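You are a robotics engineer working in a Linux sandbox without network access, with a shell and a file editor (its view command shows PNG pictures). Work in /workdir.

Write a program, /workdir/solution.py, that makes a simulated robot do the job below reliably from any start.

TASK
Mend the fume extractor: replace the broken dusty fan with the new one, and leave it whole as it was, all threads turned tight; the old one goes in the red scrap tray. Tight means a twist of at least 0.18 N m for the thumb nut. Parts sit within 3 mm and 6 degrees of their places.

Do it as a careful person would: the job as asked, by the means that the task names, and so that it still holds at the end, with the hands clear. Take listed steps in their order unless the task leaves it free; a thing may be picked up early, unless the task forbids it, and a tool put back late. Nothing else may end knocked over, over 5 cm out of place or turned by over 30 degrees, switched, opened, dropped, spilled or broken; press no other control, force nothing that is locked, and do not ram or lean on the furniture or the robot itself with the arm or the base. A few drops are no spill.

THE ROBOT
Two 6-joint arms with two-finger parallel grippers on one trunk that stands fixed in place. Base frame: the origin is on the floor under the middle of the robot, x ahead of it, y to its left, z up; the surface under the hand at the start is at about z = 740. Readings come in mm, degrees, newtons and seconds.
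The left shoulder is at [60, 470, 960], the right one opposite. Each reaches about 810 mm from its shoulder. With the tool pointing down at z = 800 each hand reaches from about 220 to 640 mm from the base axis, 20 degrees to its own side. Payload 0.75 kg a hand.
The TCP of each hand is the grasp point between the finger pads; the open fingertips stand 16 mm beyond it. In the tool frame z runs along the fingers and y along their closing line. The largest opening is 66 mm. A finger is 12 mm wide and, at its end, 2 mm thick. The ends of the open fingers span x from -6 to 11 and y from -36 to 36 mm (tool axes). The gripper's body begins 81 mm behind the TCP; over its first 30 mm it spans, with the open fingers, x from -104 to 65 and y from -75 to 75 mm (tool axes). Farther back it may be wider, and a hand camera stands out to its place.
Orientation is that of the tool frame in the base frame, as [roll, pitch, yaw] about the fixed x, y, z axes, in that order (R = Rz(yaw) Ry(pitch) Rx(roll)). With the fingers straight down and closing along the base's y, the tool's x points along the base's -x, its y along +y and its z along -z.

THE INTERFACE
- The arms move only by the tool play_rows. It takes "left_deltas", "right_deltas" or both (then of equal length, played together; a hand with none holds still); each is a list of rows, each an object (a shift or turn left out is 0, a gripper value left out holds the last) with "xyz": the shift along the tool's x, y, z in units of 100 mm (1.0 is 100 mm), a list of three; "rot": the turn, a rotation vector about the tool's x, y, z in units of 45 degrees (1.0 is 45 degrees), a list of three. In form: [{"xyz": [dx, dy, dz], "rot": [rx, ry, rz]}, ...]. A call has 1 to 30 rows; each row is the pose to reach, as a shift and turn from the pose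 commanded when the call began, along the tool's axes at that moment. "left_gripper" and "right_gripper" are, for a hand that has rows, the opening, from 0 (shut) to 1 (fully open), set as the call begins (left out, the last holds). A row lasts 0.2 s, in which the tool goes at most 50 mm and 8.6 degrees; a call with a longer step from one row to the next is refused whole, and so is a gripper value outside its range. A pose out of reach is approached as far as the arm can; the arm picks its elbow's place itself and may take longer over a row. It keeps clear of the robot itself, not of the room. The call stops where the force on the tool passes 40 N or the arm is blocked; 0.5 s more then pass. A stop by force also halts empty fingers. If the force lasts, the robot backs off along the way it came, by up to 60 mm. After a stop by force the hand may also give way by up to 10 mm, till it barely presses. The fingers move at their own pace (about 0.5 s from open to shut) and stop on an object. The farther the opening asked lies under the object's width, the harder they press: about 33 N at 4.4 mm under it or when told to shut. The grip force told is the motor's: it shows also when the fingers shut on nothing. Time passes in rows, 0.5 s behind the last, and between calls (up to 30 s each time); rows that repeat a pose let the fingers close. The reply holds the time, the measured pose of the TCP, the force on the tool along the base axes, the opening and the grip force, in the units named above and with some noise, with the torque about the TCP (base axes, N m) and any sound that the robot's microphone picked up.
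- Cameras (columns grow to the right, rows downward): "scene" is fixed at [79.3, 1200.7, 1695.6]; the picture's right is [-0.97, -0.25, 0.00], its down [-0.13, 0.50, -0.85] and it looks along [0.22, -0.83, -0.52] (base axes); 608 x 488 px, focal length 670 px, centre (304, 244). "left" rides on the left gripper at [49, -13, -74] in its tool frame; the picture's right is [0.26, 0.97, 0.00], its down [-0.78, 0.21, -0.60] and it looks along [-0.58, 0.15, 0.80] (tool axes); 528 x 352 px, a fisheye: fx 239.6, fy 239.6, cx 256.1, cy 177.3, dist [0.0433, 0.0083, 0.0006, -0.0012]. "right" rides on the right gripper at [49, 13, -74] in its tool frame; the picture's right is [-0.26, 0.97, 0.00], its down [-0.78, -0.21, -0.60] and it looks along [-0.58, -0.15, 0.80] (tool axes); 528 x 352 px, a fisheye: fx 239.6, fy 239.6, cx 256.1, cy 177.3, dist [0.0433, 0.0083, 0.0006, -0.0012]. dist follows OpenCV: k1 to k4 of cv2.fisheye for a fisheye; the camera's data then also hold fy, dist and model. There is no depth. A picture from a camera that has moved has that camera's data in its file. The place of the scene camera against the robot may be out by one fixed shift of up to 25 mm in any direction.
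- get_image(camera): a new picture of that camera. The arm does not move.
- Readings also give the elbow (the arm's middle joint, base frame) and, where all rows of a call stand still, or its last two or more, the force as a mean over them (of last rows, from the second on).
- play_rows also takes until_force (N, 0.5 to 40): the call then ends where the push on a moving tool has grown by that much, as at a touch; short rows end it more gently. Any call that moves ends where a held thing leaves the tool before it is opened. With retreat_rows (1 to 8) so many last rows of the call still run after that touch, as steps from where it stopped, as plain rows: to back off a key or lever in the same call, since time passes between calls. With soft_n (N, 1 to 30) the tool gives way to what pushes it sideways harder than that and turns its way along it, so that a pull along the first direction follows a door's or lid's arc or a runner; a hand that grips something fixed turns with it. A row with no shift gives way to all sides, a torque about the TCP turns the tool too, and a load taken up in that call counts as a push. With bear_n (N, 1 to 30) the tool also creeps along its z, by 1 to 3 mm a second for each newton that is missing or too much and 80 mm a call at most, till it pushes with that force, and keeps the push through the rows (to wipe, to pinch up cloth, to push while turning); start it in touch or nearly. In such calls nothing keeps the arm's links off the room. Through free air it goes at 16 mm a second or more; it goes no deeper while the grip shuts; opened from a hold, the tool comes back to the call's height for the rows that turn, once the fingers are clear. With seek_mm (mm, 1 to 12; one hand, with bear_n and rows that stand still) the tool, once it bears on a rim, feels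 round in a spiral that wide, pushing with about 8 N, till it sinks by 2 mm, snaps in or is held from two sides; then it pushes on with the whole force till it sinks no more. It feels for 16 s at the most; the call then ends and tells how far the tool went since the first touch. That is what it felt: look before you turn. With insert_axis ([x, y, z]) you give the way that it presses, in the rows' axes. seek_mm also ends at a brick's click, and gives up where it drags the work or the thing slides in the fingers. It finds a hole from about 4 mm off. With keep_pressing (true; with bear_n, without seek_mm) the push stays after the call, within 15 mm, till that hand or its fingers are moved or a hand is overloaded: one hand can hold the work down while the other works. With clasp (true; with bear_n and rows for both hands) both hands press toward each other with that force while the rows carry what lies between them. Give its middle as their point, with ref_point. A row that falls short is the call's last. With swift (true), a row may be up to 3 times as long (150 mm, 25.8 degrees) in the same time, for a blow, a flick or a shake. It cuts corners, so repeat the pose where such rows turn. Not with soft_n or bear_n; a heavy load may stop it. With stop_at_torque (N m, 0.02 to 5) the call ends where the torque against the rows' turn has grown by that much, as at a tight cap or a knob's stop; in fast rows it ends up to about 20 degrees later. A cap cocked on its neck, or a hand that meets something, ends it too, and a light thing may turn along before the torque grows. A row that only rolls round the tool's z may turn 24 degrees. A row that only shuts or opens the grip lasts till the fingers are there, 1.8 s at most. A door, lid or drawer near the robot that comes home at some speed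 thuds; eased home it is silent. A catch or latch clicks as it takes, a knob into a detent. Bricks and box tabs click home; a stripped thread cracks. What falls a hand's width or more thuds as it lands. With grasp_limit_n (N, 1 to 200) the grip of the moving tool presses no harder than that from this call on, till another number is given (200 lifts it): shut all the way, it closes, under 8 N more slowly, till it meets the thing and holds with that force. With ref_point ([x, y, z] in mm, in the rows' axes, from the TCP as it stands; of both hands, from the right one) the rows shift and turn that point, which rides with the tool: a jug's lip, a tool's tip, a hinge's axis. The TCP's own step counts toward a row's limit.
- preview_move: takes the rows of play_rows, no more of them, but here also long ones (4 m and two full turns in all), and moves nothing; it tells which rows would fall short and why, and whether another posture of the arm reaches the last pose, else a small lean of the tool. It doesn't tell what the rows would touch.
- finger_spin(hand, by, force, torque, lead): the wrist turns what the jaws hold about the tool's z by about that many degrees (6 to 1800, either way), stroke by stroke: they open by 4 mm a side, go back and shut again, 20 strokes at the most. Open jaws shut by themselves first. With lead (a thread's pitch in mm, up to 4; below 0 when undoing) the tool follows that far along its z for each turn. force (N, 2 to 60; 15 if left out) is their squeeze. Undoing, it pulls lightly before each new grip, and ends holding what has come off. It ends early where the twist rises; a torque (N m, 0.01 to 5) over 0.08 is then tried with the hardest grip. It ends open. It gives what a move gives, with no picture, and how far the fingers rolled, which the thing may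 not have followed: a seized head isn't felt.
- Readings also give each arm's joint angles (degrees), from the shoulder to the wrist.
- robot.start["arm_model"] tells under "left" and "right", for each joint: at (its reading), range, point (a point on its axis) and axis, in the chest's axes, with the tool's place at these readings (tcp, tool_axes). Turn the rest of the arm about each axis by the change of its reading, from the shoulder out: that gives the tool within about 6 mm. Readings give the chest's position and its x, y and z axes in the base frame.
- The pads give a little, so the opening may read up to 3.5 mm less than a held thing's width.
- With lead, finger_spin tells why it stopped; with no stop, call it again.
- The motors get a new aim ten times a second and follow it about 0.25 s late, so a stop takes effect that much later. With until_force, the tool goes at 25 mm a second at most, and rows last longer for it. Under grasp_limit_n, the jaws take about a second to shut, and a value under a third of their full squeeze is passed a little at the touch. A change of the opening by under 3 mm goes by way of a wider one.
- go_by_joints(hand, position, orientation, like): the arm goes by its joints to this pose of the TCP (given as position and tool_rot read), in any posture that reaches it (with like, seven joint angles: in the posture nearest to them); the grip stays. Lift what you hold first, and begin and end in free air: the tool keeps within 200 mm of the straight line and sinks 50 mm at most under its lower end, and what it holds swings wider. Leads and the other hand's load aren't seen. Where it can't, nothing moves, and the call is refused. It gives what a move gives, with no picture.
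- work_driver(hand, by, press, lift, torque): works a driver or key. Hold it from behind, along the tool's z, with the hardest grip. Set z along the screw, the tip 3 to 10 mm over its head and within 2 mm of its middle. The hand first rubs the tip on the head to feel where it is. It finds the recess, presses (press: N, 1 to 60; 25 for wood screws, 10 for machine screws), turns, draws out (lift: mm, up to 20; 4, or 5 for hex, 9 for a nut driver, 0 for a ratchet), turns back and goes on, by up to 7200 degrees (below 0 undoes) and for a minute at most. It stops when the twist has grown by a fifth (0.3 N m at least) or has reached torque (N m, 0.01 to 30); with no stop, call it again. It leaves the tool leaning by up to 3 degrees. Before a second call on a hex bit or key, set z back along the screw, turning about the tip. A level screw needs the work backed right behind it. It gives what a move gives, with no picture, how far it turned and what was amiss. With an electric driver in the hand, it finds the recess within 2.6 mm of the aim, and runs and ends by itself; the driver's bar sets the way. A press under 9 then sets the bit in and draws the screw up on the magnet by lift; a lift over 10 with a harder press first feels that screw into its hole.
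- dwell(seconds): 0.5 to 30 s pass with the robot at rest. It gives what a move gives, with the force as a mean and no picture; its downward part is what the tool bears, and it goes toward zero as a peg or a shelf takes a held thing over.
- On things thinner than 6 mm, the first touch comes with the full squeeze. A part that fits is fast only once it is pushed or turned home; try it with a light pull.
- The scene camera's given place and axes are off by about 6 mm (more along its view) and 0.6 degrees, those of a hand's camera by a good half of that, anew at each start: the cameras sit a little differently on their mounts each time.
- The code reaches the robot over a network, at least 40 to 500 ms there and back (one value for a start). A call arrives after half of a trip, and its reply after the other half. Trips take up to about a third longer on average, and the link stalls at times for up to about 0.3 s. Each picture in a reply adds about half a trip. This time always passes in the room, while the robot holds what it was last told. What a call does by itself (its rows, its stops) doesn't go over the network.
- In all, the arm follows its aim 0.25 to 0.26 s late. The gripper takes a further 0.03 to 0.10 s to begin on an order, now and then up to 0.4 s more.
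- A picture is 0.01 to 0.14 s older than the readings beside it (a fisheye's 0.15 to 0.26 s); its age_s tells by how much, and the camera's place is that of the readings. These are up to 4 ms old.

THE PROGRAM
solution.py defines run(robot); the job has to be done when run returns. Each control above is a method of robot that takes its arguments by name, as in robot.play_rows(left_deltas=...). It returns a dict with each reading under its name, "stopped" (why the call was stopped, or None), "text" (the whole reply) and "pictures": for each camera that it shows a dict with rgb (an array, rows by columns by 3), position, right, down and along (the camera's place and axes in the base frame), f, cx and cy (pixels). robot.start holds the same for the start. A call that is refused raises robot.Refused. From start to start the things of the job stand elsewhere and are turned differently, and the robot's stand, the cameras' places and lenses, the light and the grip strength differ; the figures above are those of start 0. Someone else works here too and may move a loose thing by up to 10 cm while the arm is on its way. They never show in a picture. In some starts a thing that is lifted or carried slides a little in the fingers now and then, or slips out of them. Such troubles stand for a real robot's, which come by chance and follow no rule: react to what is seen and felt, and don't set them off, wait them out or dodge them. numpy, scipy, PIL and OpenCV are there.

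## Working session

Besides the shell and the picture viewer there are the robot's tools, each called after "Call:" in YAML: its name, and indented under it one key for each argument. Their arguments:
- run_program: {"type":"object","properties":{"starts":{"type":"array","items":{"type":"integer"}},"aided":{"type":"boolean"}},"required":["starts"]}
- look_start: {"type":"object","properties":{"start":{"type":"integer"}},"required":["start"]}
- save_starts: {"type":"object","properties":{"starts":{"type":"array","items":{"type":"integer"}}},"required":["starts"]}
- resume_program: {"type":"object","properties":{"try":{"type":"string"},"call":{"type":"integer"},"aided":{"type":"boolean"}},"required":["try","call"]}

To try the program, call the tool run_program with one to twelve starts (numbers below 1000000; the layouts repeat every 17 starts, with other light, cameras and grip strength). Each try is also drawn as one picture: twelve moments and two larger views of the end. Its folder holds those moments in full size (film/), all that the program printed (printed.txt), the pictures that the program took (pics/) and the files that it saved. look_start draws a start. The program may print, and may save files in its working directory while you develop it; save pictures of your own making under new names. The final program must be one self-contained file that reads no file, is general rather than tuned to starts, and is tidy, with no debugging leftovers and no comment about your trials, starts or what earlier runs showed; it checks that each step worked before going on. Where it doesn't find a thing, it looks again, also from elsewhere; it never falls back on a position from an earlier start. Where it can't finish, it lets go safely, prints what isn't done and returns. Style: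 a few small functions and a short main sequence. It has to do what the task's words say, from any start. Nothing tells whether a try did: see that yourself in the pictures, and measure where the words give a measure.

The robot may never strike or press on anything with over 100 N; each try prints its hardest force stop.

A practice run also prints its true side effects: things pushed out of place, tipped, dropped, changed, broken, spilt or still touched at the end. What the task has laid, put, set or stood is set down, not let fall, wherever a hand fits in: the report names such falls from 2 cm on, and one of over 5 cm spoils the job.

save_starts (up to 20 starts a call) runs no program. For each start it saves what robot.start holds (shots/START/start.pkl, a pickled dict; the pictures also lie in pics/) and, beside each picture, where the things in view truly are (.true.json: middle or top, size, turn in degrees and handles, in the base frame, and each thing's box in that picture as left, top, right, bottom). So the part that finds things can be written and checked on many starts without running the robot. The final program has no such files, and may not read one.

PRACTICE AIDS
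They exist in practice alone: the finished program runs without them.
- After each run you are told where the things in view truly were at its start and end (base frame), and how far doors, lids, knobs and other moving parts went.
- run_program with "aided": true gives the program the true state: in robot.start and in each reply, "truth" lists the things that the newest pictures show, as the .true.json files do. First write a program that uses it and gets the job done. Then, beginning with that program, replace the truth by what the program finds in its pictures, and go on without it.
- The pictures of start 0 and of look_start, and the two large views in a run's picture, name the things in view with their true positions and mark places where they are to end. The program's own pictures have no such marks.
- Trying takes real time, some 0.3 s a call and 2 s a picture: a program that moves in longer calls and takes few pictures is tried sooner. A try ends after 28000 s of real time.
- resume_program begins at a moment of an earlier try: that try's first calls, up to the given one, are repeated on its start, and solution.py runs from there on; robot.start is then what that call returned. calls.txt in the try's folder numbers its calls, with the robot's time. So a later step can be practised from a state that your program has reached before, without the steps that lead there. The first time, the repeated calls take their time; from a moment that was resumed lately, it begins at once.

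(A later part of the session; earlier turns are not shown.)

```bash
cd /workdir; cat src/c_vision.py
```

```text
GRID = np.moveaxis(np.mgrid[140:700:4, -900:300:4], 0, -1).astype(float)     # places on the table


def distances(T):
    return norm(GRID - T[:2, 3], axis=2)


def peak(values):
    return GRID[np.unravel_index(values.argmax(), values.shape)]


class View:
    """A picture of a hand camera, with the camera's pose and what hides the room in it."""

    def __init__(self, picture, pose):
        self.picture, self.pose = picture, pose
        self.rgb = cv2.GaussianBlur(picture["rgb"].astype(np.float32), (0, 0), .7)
        v, u = np.indices(self.rgb.shape[:2])
        self.clear = (np.hypot(u - picture["cx"], v - picture["cy"]) < 1.1 * picture["f"]).astype(np.uint8)
        self.clear[:3] = self.clear[-3:] = self.clear[:, :3] = self.clear[:, -3:] = 0

    def pixels(self, points):
        p, (x, y, z) = self.picture, np.moveaxis(carry(inv(self.pose), points), -1, 0)
        r = np.hypot(x, y) + 1e-9
        t = np.arctan2(r, z)
        s = t * np.polyval([*p["dist"][::-1], 1], np.minimum(t * t, 2)) / r
        return np.stack([p["cx"] + p["f"] * s * x, p["cy"] + p["fy"] * s * y], -1)

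    def hide(self, corners):
        """Leaves out the part of the picture that the convex body with these corners covers."""
        corners, t = np.array(corners), np.linspace(0, 1, 6)[:, None, None, None]
        uv = self.pixels((t * corners + (1 - t) * corners[:, None]).reshape(-1, 3))
        hull = cv2.convexHull(np.round(uv).astype(np.int32))
        cv2.fillConvexPoly(self.clear, hull, 0)
        cv2.polylines(self.clear, [hull], True, 0, 5)

    def hide_fingers(self, tool, opening):
        """Leaves out the fingers, and uses their grey to take the light's colour out of the picture."""
        before = self.clear.copy()
        for hull in FINGER_HULLS:
            for side in (1, -1):
                self.hide(carry(tool, (hull + np.array([0, opening / 2, 0])) * [1, side, 1]))
        tint = np.median(self.rgb[before > self.clear], axis=0)
        self.rgb *= tint[1] / tint

    def from_above(self, xy, z):
        """The colours at these places of a level plane, and where they are in view."""
        uv = self.pixels(np.dstack([xy, np.full(xy.shape[:2], z)])).astype(np.float32)
        return cv2.remap(self.rgb, uv, None, cv2.INTER_LINEAR), cv2.remap(self.clear, uv, None, cv2.INTER_NEAREST) > 0

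    def edges(self, image, T, model, reach):
        """The strongest edge across each point of the model: pixel, normal, whether found, whether in view."""
        points, out = carry(T, model[:, :3]), model[:, 3:6] @ T[:3, :3].T
        uv = self.pixels(points)
        normal = (self.pixels(points + .1 * model[:, 6:9] @ T[:3, :3].T) - uv) @ [[0, -1], [1, 0]]
        normal *= (np.sign(((self.pixels(points + .1 * out) - uv) * normal).sum(1)) / norm(normal, axis=1))[:, None]
        steps = np.arange(-reach - 1, reach + 1.01, .5)
        along = uv[:, None] + steps[:, None] * normal[:, None]
        profile = map_coordinates(image, [along[..., 1], along[..., 0]], order=1, mode="nearest")
        slope = profile[:, 2:] - profile[:, :-2]
        slope = np.where(model[:, 9:10] == 0, abs(slope), slope * model[:, 9:10])
        crests = slope[:, 1:-1] * (slope[:, 1:-1] >= np.maximum(slope[:, :-2], slope[:, 2:]))
        k = np.argmax(crests * np.exp(-.35 * (steps[2:-2] / reach) ** 2), 1) + 1
        a, b, c = (slope[np.arange(len(k)), k + i] for i in (-1, 0, 1))
        offset = steps[k + 1] + .5 * np.clip(.5 * (a - c) / np.minimum(a - 2 * b + c, -1e-6), -1, 1)
        shown = map_coordinates(self.clear, uv.T[::-1], order=0) > 0
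        return uv + offset[:, None] * normal, normal, shown & (b > 2.5) & (b >= a) & (b >= c), shown

    def fit(self, shape, guess, spread, reaches=(6, 4, 3, 2)):
        """The pose near the guess (spread: in mm and degrees) that lays the shape on the picture's edges,
        and the share of its points that then lie on one."""
        model, image, v = shape.edges_from(carry(inv(guess), self.pose[:3, 3])), shape.grey(self.rgb), np.zeros(7)
        prior = np.r_[.5 / np.array(spread[:3]), .5 / np.radians(spread[3:]), 1] ** 2

        def pose(v):
            return guess @ frame(turn(v[3:6]), v[:3])

        def misses(v):
            gap = self.pixels(carry(pose(v), model[found, :3])) - uv[found]
            return (gap * normal[found]).sum(1) + v[6] * model[found, 9] * (not shape.shiny)

        for reach in reaches:
            uv, normal, found, shown = self.edges(image, pose(v), model, reach)
            if found.sum() < 12:
                return guess, 0.0
            for _ in range(3):
                r = misses(v)
                J = np.array([(misses(v + d) - r) / 1e-4 for d in 1e-4 * np.eye(7)]).T
                w = 1 / (1 + (r / (.2 * reach)) ** 2)
                v = v - np.linalg.solve(J.T @ (J * w[:, None]) + np.diag(prior), J.T @ (w * r) + prior * v)
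        return pose(v), (abs(misses(v)) < (1 if shape.shiny else .7)).sum() / max(shown.sum(), .35 * len(model))

    def candidates(self, shape, near, radius, swing, count):
        """Level poses, within radius and swing of near, at which the picture looks most like the shape."""
        model = shape.edges[shape.edges[:, 2] == shape.edges[0, 2]]
        cell = max(1.0, norm(self.pose[:3, 3] - near[:3, 3]) / 240)
        half, span = int(shape.radius / cell) + 2, int(radius / cell)
        grid = np.moveaxis(np.mgrid[-span - half:span + half + 1, -span - half:span + half + 1], 0, -1) * cell
        rgb, clear = self.from_above(grid + near[:2, 3], near[2, 3] + model[0, 2])
        gx, gy = np.gradient(shape.grey(rgb))
        strength = np.hypot(gx, gy) + 3
        gx, gy = gx / strength * clear, gy / strength * clear
        field = cv2.GaussianBlur(np.dstack([gx, gy, gx * gx - gy * gy, 2 * gx * gy]).astype(np.float32), (0, 0), .8)
        best, yaws, swing = -1.0, 0.0, min(swing, shape.period / 2)
        for yaw in yaw_of(near) + np.arange(-swing, swing + 1, 3):
            at = np.round(carry(flat(yaw=yaw), model[:, :3])[:, :2] / cell).astype(int) + half
            (nx, ny, _), sign = carry(flat(yaw=yaw), model[:, 3:6]).T, model[:, 9]
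            kernel = np.zeros((2 * half + 1, 2 * half + 1, 4), np.float32)
            np.add.at(kernel, tuple(at.T), np.c_[sign * nx, sign * ny, np.c_[nx * nx - ny * ny, 2 * nx * ny] * (sign == 0)[:, None]])
            score = cv2.matchTemplate(field, kernel, cv2.TM_CCORR)
            best, yaws = np.maximum(best, score), np.where(score > best, yaw, yaws)
        coloured = np.uint8((rgb @ np.float32(shape.colour) > 5) & clear)
        best *= cv2.dilate(coloured, np.ones((half + 2, half + 2)))[half:-half, half:-half]
        poses = []
        while len(poses) < count and best.max() > 0:
            i, j = np.unravel_index(best.argmax(), best.shape)
            poses.append(flat(*near[:3, 3] + np.array([i - span, j - span, 0]) * cell, yaws[i, j]))
            cv2.circle(best, (int(j), int(i)), int(5 / cell) + 1, -1, -1)
        return poses

    def matches(self, shape, near, radius, swing, spread):
        """Poses of the shape around near, each with its quality."""
        guesses = [level(near), *self.candidates(shape, near, radius, swing, 6)]
        return [self.fit(shape, T, spread, (4, 3, 2, 2)) for T in guesses]

    def brass(self, z):
        """How much yellower than their surroundings the places of GRID look at this height."""
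        rgb, clear = self.from_above(GRID, z)
        tone = cv2.blur(70 * np.log((rgb[..., :2].min(2) + 8) / (rgb[..., 2] + 8)), (3, 3))
        return (tone - median_filter(tone, 13)) * clear * (rgb @ np.float32(NUT.colour) > 0)

    def likeness(self, shape, T):
        """How well a nut's outline and dark hole fit the picture, at the pose shifted by -10 to 10 mm each way."""
        def shadow(*bodies):
            image = np.zeros((204, 204), np.float32)
            for body in bodies:
                rays = carry(axis, body) - eye
                places = eye + rays * (z - eye[2]) / rays[:, 2:] - T[:3, 3]
                cv2.fillConvexPoly(image, cv2.convexHull(np.int32(102 + 4 * places[:, 1::-1])), 1)
            return cv2.GaussianBlur(cv2.resize(image, (51, 51), interpolation=cv2.INTER_AREA), (0, 0), 1.3)

        eye, axis, z = self.pose[:3, 3], T @ tipped(shape.tilt), T[2, 3] - 4.65
        rgb, _ = self.from_above(T[:2, 3] + np.moveaxis(np.mgrid[-35:36, -35:36], 0, -1), z)
        score = cv2.matchTemplate(shape.grey(rgb), shadow(*NUT.bodies), cv2.TM_CCOEFF_NORMED)
        facing = axis[:3, 2] @ (eye - T[:3, 3]) / norm(eye - T[:3, 3])
        if abs(facing) > .25:
            dark = cv2.morphologyEx(np.log(rgb[..., 1] + 8), cv2.MORPH_BLACKHAT, np.ones((11, 11)))
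            hole = shadow(cylinder(2.5, 0 if facing > 0 else -NUT.depth))
            score += .07 * cv2.matchTemplate(dark, hole / hole.sum(), cv2.TM_CCORR)
        return cv2.dilate(score, np.ones((3, 3)))

    def unevenness(self, T):
        """How much the tone varies round the hole of a nut that lies flat. Upside down, its boss shows there."""
        around = np.moveaxis(np.mgrid[-20:21, -20:21], 0, -1)
        shade = np.log(self.from_above(T[:2, 3] + around, T[2, 3])[0][..., 0] + 8)
        dark = cv2.blur(cv2.morphologyEx(shade, cv2.MORPH_BLACKHAT, np.ones((9, 9))), (3, 3)) * (norm(around, axis=2) < 10)
        from_hole = norm(around - around.reshape(-1, 2)[dark.argmax()], axis=2)
        return shade[(from_hole > 5) & (from_hole < 10)].std()

    def table_end(self):
        """The y up to which the table's wood is seen on the right. The wall stands there."""
        rgb, clear = self.from_above(GRID, TABLE)
        wood = clear & (rgb[..., 0] > 1.25 * rgb[..., 2])
        return min(GRID[0, wood.sum(0) > 25, 1], default=self.pose[1, 3] - 100)

    def clutter(self, z):
        """Which places of the table are well in view, and which of those are not bare."""
        rgb, clear = self.from_above(GRID, z)
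        clear &= distances(flat(80) @ self.pose) < 290
        shade = np.log(rgb + 10)
        contrast = cv2.morphologyEx(shade, cv2.MORPH_GRADIENT, np.ones((3, 3)))
        even = clear & (contrast[..., 1] < .18) & (contrast.max(2) < .5)
        bare = even & (abs(shade[..., 1] - np.median(shade[even, 1])) < .55)
        rough = cv2.morphologyEx(np.uint8(clear & ~bare), cv2.MORPH_OPEN, np.ones((2, 2)))
        _, patches, stats, _ = cv2.connectedComponentsWithStats(rough)
        return clear, (rough > 0) & (stats[patches, cv2.CC_STAT_AREA] > 12)


def room_map(views, z):
    """For each place of GRID: how far around it the table is seen to be bare."""
    seen, cluttered = np.any([view.clutter(z) for view in views], axis=0)
    room = 4 * cv2.distanceTransform(np.pad(np.uint8(seen & ~cluttered), 1), cv2.DIST_L2, 5)[1:-1, 1:-1]
    _, patches = cv2.connectedComponents(np.uint8(room > 16))
    below = np.array([distances(view.pose) < 90 for view in views]).any(0)
    return room * np.isin(patches, patches[below & (patches > 0)])
```

```bash
cd /workdir; cat src/d_arm.py
```

```text
class Arm:
    """One arm with its gripper and camera. Its poses are true ones: the readings plus the joints' offsets."""
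    JOINTS = [0, 1, 3, 4, 5, 6]
    # How far each joint's command must lie from its goal, when it comes from above and from below.
    PLAY = [[-.15, -2.3, -.7, -.1, -.25, -.15], [.15, -.2, .1, .1, .25, .15]]

    def __init__(self, robot, hand):
        self.robot, self.hand = robot, hand
        model, chest = robot.start["arm_model"][hand], np.array(robot.start["chest position"])
        zero, points, axes = (np.array(model[k])[self.JOINTS] for k in ("at", "point", "axis"))
        # The left arm's joints are counted in the same sense as those of the right one.
        self.signs = np.array([-1, 1, 1, -1, 1, -1]) if hand == "left" else np.ones(6)
        self.zero, self.points, self.axes = zero * self.signs, points + chest, axes * (self.signs / norm(axes, axis=1))[:, None]
        self.tool = frame(Rotation.from_matrix(np.transpose(model["tool_axes"])).as_matrix(), model["tcp"] + chest)
        self.shoulder, self.wall = flat(*self.points[1]), -np.inf
        self.offsets, self.play, self.load = np.zeros(6), np.array(self.PLAY), None
        self.read(robot.start)
        self.command = self.q + self.play.mean(0)
        self.camera = self.find_camera(robot.start["pictures"][hand])

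    def read(self, reply):
        R = Rotation.from_euler("xyz", reply[self.hand + "_tool_rot"], degrees=True).as_matrix()
        angles = np.array(reply[self.hand + "_joint angles"])[self.JOINTS] * self.signs
        self.q = self.solve(frame(R, reply[self.hand + "_position"]), angles)
        self.opening, self.stopped = reply[self.hand + "_gripper_width"], reply.get("stopped")
        if "out of reach" in reply.get("text", ""):
            self.stopped = "the pose is out of reach"
        self.twist = -R[:, 2] @ reply[self.hand + "_wrist_torque"]
        self.reply = reply  # DEV

    def find_camera(self, picture):
        """The camera's true pose on the tool, from the outline of the fingers."""
        axes = Rotation.from_matrix(np.transpose([picture[k] for k in ("right", "down", "along")])).as_matrix()
        view = View(picture, inv(self.pose) @ frame(axes, picture["position"]))
        shift, _ = max((view.fit(fingers(self.opening), flat(x, y, z), (4, 4, 4, .1, .1, .1), (6, 4, 2, 2))
                        for x in (-5, 0, 5) for y in (-4, 0, 4) for z in (-4, 0, 4)), key=lambda match: match[1])
        note("mount", self.hand, shift[:3, 3], _)  # DEV
        return inv(shift) @ view.pose

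    def chain(self, q):
        """The tool's pose at these joint angles, and its change with each of them."""
        T, axes, points = np.eye(4), [], []
        for point, axis, angle in zip(self.points, self.axes, np.radians(q - self.zero)):
            axes.append(T[:3, :3] @ axis)
            points.append(carry(T, point))
            R = turn(axis * angle)
            T = T @ frame(R, point - R @ point)
        T = T @ self.tool
        return T, np.radians(np.c_[np.cross(axes, T[:3, 3] - np.array(points)), axes].T)

    def solve(self, T, q):
        for _ in range(40):
            F, J = self.chain(q)
            step = np.linalg.solve(J, np.r_[T[:3, 3] - F[:3, 3], rotvec(T[:3, :3] @ F[:3, :3].T)])
            q = q + step * min(1, 15 / (abs(step).max() + 1e-9))
            if abs(step).max() < 1e-3:
                break
        return q

    @property
    def pose(self):
        return self.chain(self.q + self.offsets)[0]

    def bearing(self, T):
        x, y = T[:2, 3] - self.shoulder[:2, 3]
        return np.degrees(np.arctan2(y, x))

    def roll_for(self, T):
        return wrap(self.bearing(T @ flat(z=-200)) - yaw_of(T @ DOWN))

    def joints(self, T, near=None):
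        if near is None:
            near = np.array([self.bearing(T @ flat(z=-200)), 25, 80, 0, 70, self.roll_for(T)])
        return self.solve(T, near + self.offsets) - self.offsets

    def reaches(self, T, stretch=597):
        wrist = T @ flat(z=-200)
        return (190 < norm(wrist[:3, 3] - self.shoulder[:3, 3]) < stretch and apart(wrist, self.shoulder) > 130
                and abs(self.roll_for(T)) < 162 and carry(T, HAND)[:, 1].min() > self.wall + 10)

    def jump(self, T):
        """Goes through free air by the joints."""
        command = self.joints(T) + self.play.mean(0)
        F = self.chain(command)[0]
        self.read(self.robot.go_by_joints(
            hand=self.hand, position=F[:3, 3].tolist(), like=np.insert(command * self.signs, 2, 0).tolist(),
            orientation=Rotation.from_matrix(F[:3, :3]).as_euler("xyz", degrees=True).tolist()))
        self.command = command

    def reset(self):
        """Forgets what was learnt of the joints' play, which a blocked move spoils."""
        self.play = np.array(self.PLAY)
        self.jump(self.pose)

    def play_rows(self, rows, command, opening=None, **options):
        """Plays rows that end at this joint command. Raises Trouble if the load is lost."""
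        if opening is not None:
            options[self.hand + "_gripper"] = min(1, opening / 66)
        self.read(self.robot.play_rows(**{self.hand + "_deltas": rows}, **options))
        self.command = command
        if reason := self.stopped:
            self.jump(self.pose)    # A stop shifts the robot's own command; this makes it known again.
            self.stopped = reason
        if self.load and self.opening < self.load.shape.handle - 6:
            thing, self.load = self.load, None
            thing.pose, thing.lost = self.pose @ inv(thing.grasp), True
            raise Trouble(f"the {thing.name} slipped out of the fingers")

    def rows(self, commands, **options):
        """Plays a list of joint commands, till its end or a stop."""
        path = []
        for a, b in zip([self.command, *commands], commands):
            S = inv(self.chain(a)[0]) @ self.chain(b)[0]
            path += list(np.linspace(a, b, int(max(norm(S[:3, 3]) / 45, angle_of(S) / 8)) + 2)[1:])
        for i in range(0, len(path), 26):
            back, part = inv(self.chain(self.command)[0]), path[i:i + 26]
            steps = [back @ self.chain(q)[0] for q in part]
            self.play_rows([{"xyz": (S[:3, 3] / 100).tolist(), "rot": (rotvec(S[:3, :3]) * 4 / np.pi).tolist()}
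                            for S in steps], part[-1], **options)
            if self.stopped:
                break

    def follow(self, poses, learn=False, **options):
        """Goes through the poses, with each joint's play taken up on the side that it moves to."""
        start, lead, commands, way, travel = self.q, self.command - self.q, [], np.zeros(6), np.zeros(6)
        q = start
        for T, near in poses:
            change = self.joints(T, q if near is None else near) - q
            sign = np.sign(change) * (abs(change) > .02)
            travel = np.where(sign * way < 0, 0, travel) + abs(change)
            way, q = np.where(sign != 0, sign, way), q + change
            lead = np.where(sign > 0, self.play[1], np.where(sign < 0, self.play[0], lead))
            commands.append(q + lead)
        self.rows(commands + commands[-1:], **options)
        if learn and not self.stopped:
            side, j = (way > 0).astype(int), np.arange(6)
            error = self.command - self.q - self.play[side, j]
            telling = (way != 0) & ((abs(self.q - start) > .15) | (travel > 1) | (error * way > 0))
            LAGS.append((self.hand, self.q, way, abs(self.q - start), self.command - self.q, self.load and self.load.name))  # DEV
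            self.play[side, j] += .6 * np.clip(error, -1, 1) * telling

    def move(self, T, step=25, learn=True, **options):
        """Goes along a straight line."""
        A, q0, q1 = self.pose, self.q, self.joints(T)
        swing = abs(q1[5] - q0[5] - q1[0] + q0[0]) + np.degrees(np.arccos(min(1, A[:3, 2] @ T[:3, 2])))
        count = int(max(norm(T[:3, 3] - A[:3, 3]) / step, swing / 6)) + 1
        poses = []
        for t in np.arange(1, count + 1) / count:
            q = q0 + t * (q1 - q0)
            poses.append((frame(self.chain(q + self.offsets)[0][:3, :3], A[:3, 3] + t * (T[:3, 3] - A[:3, 3])), q))
        self.follow(poses, learn, **options)

    def miss(self, T):
        """How far the tool is off the pose, in mm or degrees, with height counting half."""
        return max(apart(self.pose, T), abs(self.pose - T)[2, 3] / 2, angle_of(self.pose @ inv(T)))

    def go(self, T, within=1.0, step=25):
        """Moves, and corrects till the tool rests at the pose."""
        for _ in range(6):
            if self.miss(T) < within:
                break
            self.move(T, step)
            if self.stopped:
                raise Trouble(f"the {self.hand} hand was stopped: {self.stopped}")
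        if _ > 3: note("  go", _, within, self.pose[:3, 3] - T[:3, 3], self.miss(T))  # DEV

    def spin(self, angle, rate=23, **options):
        """Rolls the wrist: clockwise, as seen from above."""
        count = int(abs(angle) / rate) + 1
        rows = [{"rot": [0, 0, angle * (i + 1) / count / 45]} for i in range(count)]
        self.play_rows(rows, self.command + [0, 0, 0, 0, 0, angle], **options)

    def grip(self, opening):
        self.load = None
        self.rows([self.command] * 4, opening=opening)

    def sink(self):
        """Lets the arm's weight down, so that it follows what it holds rather than lifts it."""
        self.rows([np.r_[self.command[0], self.q[1:3] + self.play[1, 1:3], self.command[3:]]])

    def look(self):
        self.read(self.robot.dwell(seconds=.5))
        view = View(self.robot.get_image(camera=self.hand)["pictures"][self.hand], self.pose @ self.camera)
        view.hide_fingers(self.pose, self.opening)
        keep(self, view)  # DEV
        return view
```

```bash
cd /workdir; head -n 330 src/e_job.py
```

```text
@dataclass(eq=False)
class Thing:
    name: str
    shape: Shape
    seat: np.ndarray = None     # its place in the extractor
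    fitted: bool = False        # whether it is there
    pose: np.ndarray = None     # where it was last seen
    lost: bool = False          # whether it has fallen or been missed since
    spot: np.ndarray = None     # a free place for it on the table
    grasp: np.ndarray = None    # the tool's pose in its frame, while it is held
    undone: float = 0.0         # of a nut: how many turns it is from tight


class Bench:
    """The arms and what is known of the things on the table."""

    def __init__(self, robot):
        self.right, self.left = Arm(robot, "right"), Arm(robot, "left")
        self.table, self.failures = TABLE, (Trouble, robot.Refused)
        self.housing, self.tray = Thing("extractor", SHUT_HOUSING), Thing("scrap tray", TRAY)
        self.grille, self.filter = Thing("grille", GRILLE, flat(), True), Thing("filter", FILTER, FILTER_SEAT, True)
        self.old_fan, self.new_fan = Thing("old fan", FAN, FAN_SEAT, True), Thing("new fan", NEW_FAN, FAN_SEAT)
        self.drawn = np.zeros(3)    # how far the extractor has been slid from its place
        self.nuts = [Thing("thumb nut", NUT, stud, True) for stud in STUDS]


# Getting about

def mirrored(arm, x, y, z):
    """An upright pose of the right hand, kept off the wall, or its like for the left one."""
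    return flat(x, max(y, arm.wall + 110) if arm.hand == "right" else -y, z) @ DOWN


def safe_pose(bench, T, thing=None):
    """The tool's pose, raised till the fingers and what they hold pass over the extractor."""
    lowest = T[2, 3] - (thing.shape.hold + thing.shape.depth if thing else 18)
    return up(T, max(0, bench.table + SHUT_HOUSING.depth + STUD_HEIGHT + 10 - lowest))


def travel(bench, arm, T, within=3):
    """Goes up, across and down to the pose."""
    if apart(arm.pose, T) > 25 or abs(arm.roll_for(T) - arm.roll_for(arm.pose)) > 30:
        for stop in (safe_pose(bench, arm.pose, arm.load), safe_pose(bench, T, arm.load)):
            arm.go(stop, 5, 10 if apart(stop, arm.pose) < 5 else 30)
    arm.go(T, within, 12)


def viewpoint(arm, place, height, swing=0):
    """An upright pose over the place, or as near to that as the arm gets."""
    T = flat(*place[:3, 3] + [0, 0, height], arm.bearing(place))
    poses = (T @ flat(-back, yaw=swing) @ DOWN for back in sorted(range(-100, 500, 10), key=lambda b: abs(b - 10)))
    return next((pose for pose in poses if arm.reaches(pose)), mirrored(arm, *LOOKOUTS[0]))


def stow(bench, arm):
    arm.go(safe_pose(bench, arm.pose), 5, 10)
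    arm.jump(mirrored(arm, 280, -450, 1050))


# Seeing

LOOKOUTS = [(270, -260, 1050), (440, -240, 1050), (440, -470, 1050), (260, -500, 1050), (350, -660, 1050),
            (360, -70, 1050), (240, -20, 1050)]


def look_from(bench, arm, T):
    travel(bench, arm, safe_pose(bench, T), 6)
    return arm.look()


def twins(bench, thing):
    """The poses of the other things that look like this one."""
    return [bench.housing.pose @ other.seat if other.fitted else other.pose for other in (bench.old_fan, bench.new_fan, *bench.nuts)
            if other is not thing and other.shape.size == thing.shape.size]


def sightings(bench, view, thing, places, swing=180, spread=np.inf):
    """The poses at which the view shows the thing, the clearest first, around the places (pose, radius)."""
    spread = np.minimum(spread, thing.shape.spread)
    matches = [match for place in places for match in view.matches(thing.shape, *place, swing, spread)]
    note("  see", thing.name, *[f"{T[:3, 3]} {yaw_of(T):.0f} {tilt_of(T):.0f} {q:.2f};" for T, q in sorted(matches, key=lambda m: -m[1])[:2]])  # DEV
    return [pose for pose, quality in sorted(matches, key=lambda match: -match[1])
            if quality > .45 and all(norm((pose - twin)[:3, 3]) > 20 for twin in twins(bench, thing))]


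def adopt(thing, poses):
    """Takes the first of the poses for the thing's. Tells whether there was one."""
    if poses:
        thing.pose = level(poses[0]) if tilt_of(poses[0]) < 4 else poses[0]
    return bool(poses)


def sight(bench, arm, thing, radius=15):
    """Looks for the thing near its last place, from where the hand is. Tells whether it was there."""
    view = arm.look()
    if arm.load:
        (w, h), depth = np.array(arm.load.shape.size) / 2, arm.load.shape.depth
        view.hide(carry(arm.pose @ inv(arm.load.grasp), [(x, y, z) for x in (-w, w) for y in (-h, h) for z in (0, -depth)]))
    return adopt(thing, sightings(bench, view, thing, [(thing.pose, radius)], radius * .8, (8, 8, 3, 2, 2, 5)))


def search(bench, arm, thing):
    """Looks for the thing around its last place and then over the whole table, and checks each find from close by."""
    last, housing = thing.pose, bench.housing.pose
    lookouts, aloft = [mirrored(arm, *place) for place in LOOKOUTS], []
    if last is not None:
        lookouts = [viewpoint(arm, flat(*last[:2, 3], bench.table), 250), *sorted(lookouts, key=lambda T: apart(T, last))]
        if thing.seat is not None and apart(last, housing) < 200:
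            aloft = [(flat(*housing[:2, 3], z, yaw_of(last)), 80)
                     for z in ((housing @ thing.seat)[2, 3], housing[2, 3] + thing.shape.depth)]
    for lookout in lookouts:
        below = flat(*(lookout @ flat(-70))[:2, 3], bench.table + thing.shape.depth, 0 if last is None else yaw_of(last))
        for pose in sightings(bench, look_from(bench, arm, lookout), thing, [(below, 330), *aloft])[:1]:
            if adopt(thing, sightings(bench, look_from(bench, arm, viewpoint(arm, pose, 110)), thing, [(pose, 50)])):
                return
    raise Trouble(f"the {thing.name} was not found")


def locate(bench, arm, thing):
    """Measures the thing's pose from just above it, after a search if it isn't where it was."""
    if thing.fitted:
        locate(bench, arm, bench.housing)
        thing.pose = bench.housing.pose @ up(thing.seat, thing.undone * THREAD_PITCH)
        return
    for _ in range(3):
        if thing.lost:
            (set_upright if thing in bench.nuts else search)(bench, arm, thing)
        travel(bench, arm, safe_pose(bench, viewpoint(arm, thing.pose, 60)))
        thing.lost = not sight(bench, arm, thing)
        if not thing.lost:
            return
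    raise Trouble(f"the {thing.name} was not seen clearly")


def calibrate(bench, arm, thing):
    """Finds the joints' offsets from several views of one level thing."""
    height, seen = thing.pose[2, 3], []

    def misfit(x):
        errors = [inv(flat(*x[6:])) @ arm.chain(q + x[:6])[0] @ in_tool for q, in_tool in seen]
        drift = (arm.chain(seen[0][0] + x[:6])[0] - arm.chain(seen[0][0])[0])[:3, 3]
        return np.r_[.1 * x[:6], .3 * (x[8] - height), .2 * drift,
                     np.ravel([np.r_[2 * E[:3, 3], 5 * np.degrees(rotvec(E[:3, :3]))] for E in errors])]

    for back, aside, rise, swing in ((20, 0, 130, 0), (50, -35, 85, -35), (0, 35, 85, 35), (10, 0, 65, 80), (0, 0, 65, -80)):
        place = flat(*thing.pose[:2, 3], height, arm.bearing(thing.pose)) @ flat(-back, aside)
        view = look_from(bench, arm, viewpoint(arm, place, rise, swing))
        for pose in sightings(bench, view, thing, [(level(thing.pose), 50)], 15)[:1]:
            seen.append((arm.q, inv(arm.pose) @ pose))
            result = least_squares(misfit, np.r_[arm.offsets, pose[:3, 3], yaw_of(pose)], loss="soft_l1", f_scale=2, max_nfev=15)
            arm.offsets, thing.pose = result.x[:6], flat(*result.x[6:])
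            note("calibrate", result.x, result.cost, abs(result.fun[10:]).max())  # DEV
    if len(seen) < 4 or abs(result.fun[10:]).max() > 8:
        raise Trouble(f"the {thing.name} did not stay in view")


def scan_room(bench, arm, lookouts):
    room = room_map([look_from(bench, arm, mirrored(arm, *place)) for place in lookouts], bench.table)
    for nut in bench.nuts:
        if nut.pose is not None:
            room = np.minimum(room, distances(nut.pose) - 35)
    return room * (GRID[..., 1] > arm.wall)


def best_place(bench, thing, room, cost):
    """The cheapest place with room for the thing and for the hand."""
    need = max(thing.shape.radius, 45)
    cost = np.where(room > .8 * need, cost + 4 * np.maximum(0, need + 30 - room) + 40 * np.maximum(0, need - room), np.inf)
    if cost.min() == np.inf:
        raise Trouble(f"there is no room for the {thing.name}")
    return flat(*peak(-cost), bench.table + thing.shape.depth)


def parking_place(bench, arm, thing):
    """A place on the arm's own side for the thing, that leaves room for the larger parts still to come."""
    room, out, off = scan_room(bench, arm, LOOKOUTS[:5]), distances(arm.shoulder), distances(bench.housing.pose)
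    fine = (out > 215) & (out < 520) & (off > 195) & (GRID[..., 1] > arm.wall + 115)
    ahead = np.roll(room, -15, axis=0)      # The gripper's body stands out to the front.
    cost = np.where(fine, off + .5 * out + 3 * np.maximum(0, GRID[..., 1] + 220) + 4 * np.maximum(0, 70 - ahead), np.inf)
    for part in (bench.grille, bench.filter):
        if part.fitted and part.shape.radius > thing.shape.radius:
            room = np.minimum(room, distances(best_place(bench, part, room, cost)) - part.shape.radius - 15)
    return best_place(bench, thing, room, cost)


# Handling

def hold_pose(shape, yaw, lean=0):
    return flat(0, 0, shape.hold - 10, yaw) @ pitch(-lean) @ flat(z=10) @ DOWN


def hits_housing(bench, T, part):
    """Whether the hand would meet the extractor or its studs at this pose, when it holds a part there."""
    T = inv(bench.housing.pose) @ T
    if apart(part, bench.housing.pose) < 75:
        x, _, z = carry(inv(T), [(*stud[:2, 3], STUD_HEIGHT) for stud in STUDS]).T
        return np.any((abs(x) < 26) & (z < -15) | (z < -58))
    x, y, z = carry(T, HAND).T
    return np.any((abs(x) < 78) & (abs(y) < 68) & (z < 4 + STUD_HEIGHT * (abs(y) < 40)))


def plan(bench, arm, thing, goals):
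    """The least leaning grasp that serves to take the thing and to put it at one of the goals, and that goal."""
    def cost(place, grasp):
        T = place @ grasp
        fine = tilt_of(T) < 41 and all(arm.reaches(pose, stretch) for pose in (T, safe_pose(bench, T, thing)))
        return arm.roll_for(T) ** 2 if fine and not hits_housing(bench, T, place) else np.inf

    for stretch, lean in product((597, 606), range(0, 41, 8)):
        grasps = [hold_pose(thing.shape, yaw, side) for yaw in range(0, 360, thing.shape.grip_step) for side in {lean, -lean}]
        options = [(start + cost(goal, G), G, goal) for G in grasps if (start := cost(thing.pose, G)) < np.inf for goal in goals]
        total, grasp, goal = min(options, key=lambda option: option[0], default=(np.inf, None, None))
        if total < np.inf:
            note("plan", thing.name, stretch, lean, "roll", arm.roll_for(thing.pose @ grasp), arm.roll_for(goal @ grasp), goal)  # DEV
            return grasp, goal
    raise Trouble(f"the {thing.name} is out of reach")


def close_on(arm, thing, T):
    """Goes down to the pose and shuts the fingers, and checks that the thing is between them."""
    arm.go(T, 1.2, 7)
    note("  grip at", (arm.pose - T)[:3, 3], arm.command - arm.q)  # DEV
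    if arm.miss(T) > 3:
        raise Trouble(f"the hand did not get to the {thing.name}")
    arm.grip(0)
    if abs(arm.opening - thing.shape.handle) > 3.5:
        raise Trouble(f"the fingers missed the {thing.name}")
    thing.grasp = inv(thing.pose) @ arm.pose


def take(bench, arm, thing, goals):
    """Picks the thing up. Returns the goal that it was grasped for."""
    arm.grip(thing.shape.handle + 16)
    for _ in range(4):
        expected, (grasp, goal) = thing.pose, plan(bench, arm, thing, goals)
        travel(bench, arm, up(thing.pose @ grasp, 35))
        if not sight(bench, arm, thing):
            break
        if apart(thing.pose, expected) < 12:
            close_on(arm, thing, thing.pose @ grasp)
            arm.load, thing.fitted = thing, False
            arm.move(safe_pose(bench, up(arm.pose, 10), thing), 6)
            return goal
    raise Trouble(f"the {thing.name} is not where it was")


def feel_load(arm):
    """Measures how the held thing sits in the fingers now."""
    thing, view, best = arm.load, arm.look(), (None, 0)
    for shift, angle in ((s, a) for s in (0, 4, 8) for a in (0, -8, 8, -18, 18)):
        guess = arm.pose @ flat(z=10 + shift) @ pitch(angle) @ flat(z=-10) @ inv(thing.grasp)
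        best = max(best, view.fit(thing.shape, guess, (4, 4, 2, 6, 6, 6)), key=lambda match: match[1])
        if best[1] > .55:
            break
    if best[1] > .35:
        thing.grasp = inv(best[0]) @ arm.pose
    thing.pose = arm.pose @ inv(thing.grasp)
    note("  held", inv(DOWN) @ inv(thing.grasp), best[1])  # DEV


def lower(bench, arm, seat, entry=4, slack=6):
    """Lowers the load onto its seat, which it meets from entry mm above on. It may rest up to slack mm high."""
    thing = arm.load
    for attempt in range(8):
        aim = seat @ flat(yaw=137 * attempt) @ flat(min(2, .5 * attempt)) @ flat(yaw=-137 * attempt)
        travel(bench, arm, up(aim, entry + 12) @ thing.grasp)
        feel_load(arm)
        arm.go(up(aim, entry + 4) @ thing.grasp, slack / 3, 8)
        for height in np.linspace(entry, -3, int(entry / 8) + 2)[1:]:
            arm.move(up(aim, height) @ thing.grasp, 3, False)
            if arm.stopped or (inv(seat) @ arm.pose @ inv(thing.grasp))[2, 3] > max(height, 0) + 4:
                break
        feel_load(arm)
        note("lowered", thing.name, inv(seat) @ thing.pose)  # DEV
        if (inv(seat) @ thing.pose)[2, 3] < slack and tilt_of(thing.pose) < 4 + slack:
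            return
        arm.move(up(arm.pose, entry + 12 - (inv(seat) @ thing.pose)[2, 3]), 5)
    raise Trouble(f"the {thing.name} did not go into its place")


def let_go(arm):
    arm.grip(arm.load.shape.handle + 16)
    arm.move(up(arm.pose, 35), 8)


def recheck(bench, arm, base):
    """On the way with a load, looks past it at the base that it is meant for. Tells whether two looks show it moved."""
    first, height = base.pose, safe_pose(bench, up(arm.pose, -300), arm.load)[2, 3]
    heading = np.degrees(np.arctan2(*(first - arm.pose)[1::-1, 3])) if apart(arm.pose, first) > 100 else arm.bearing(first)
    for rise in (10, 60, 110):
        known = base.pose
        spot = flat(*known[:2, 3], height + rise, heading) @ flat(-arm.load.shape.radius - 90)
        poses = [spot @ flat(yaw=side) @ DOWN for side in (90, -90)]
        travel(bench, arm, min(poses, key=lambda T: abs(arm.roll_for(T))), 6)
        if (sight(bench, arm, base) or sight(bench, arm, base, 120)) and apart(base.pose, known) < 14:
            if apart(base.pose, first) > 14:
                return True
            break
    base.pose = first
    return False


def park(bench, arm, thing):
    """Moves the thing to its spot on the table, and checks it there."""
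    lower(bench, arm, take(bench, arm, thing, [thing.spot @ flat(yaw=yaw) for yaw in range(0, 360, 30)]))
    let_go(arm)
    if not sight(bench, arm, thing):
        raise Trouble(f"the {thing.name} is not where it was put")


def put_in(bench, arm, thing, base, seats, entry, slack):
    """Moves the thing to one of the seats in the base, and checks it there."""
    seat = inv(base.pose) @ take(bench, arm, thing, [base.pose @ seat for seat in seats])
    if recheck(bench, arm, base) and thing.spot is not None:
        raise Trouble(f"the {base.name} was moved")
    lower(bench, arm, base.pose @ seat, entry, slack)
    let_go(arm)
    seen = sight(bench, arm, thing)
    error = inv(base.pose @ seat) @ thing.pose
    note("placed", thing.name, error)  # DEV
    if not seen or norm(error[:3, 3]) > 2 * slack or tilt_of(error) > 4 + slack:
        raise Trouble(f"the {thing.name} does not sit in its place")


def free_hand(bench, arm):
    """Sets down what the hand holds, on its spot if it can, and draws back."""
    thing, down = arm.load, False
    if thing and thing.spot is not None:
```

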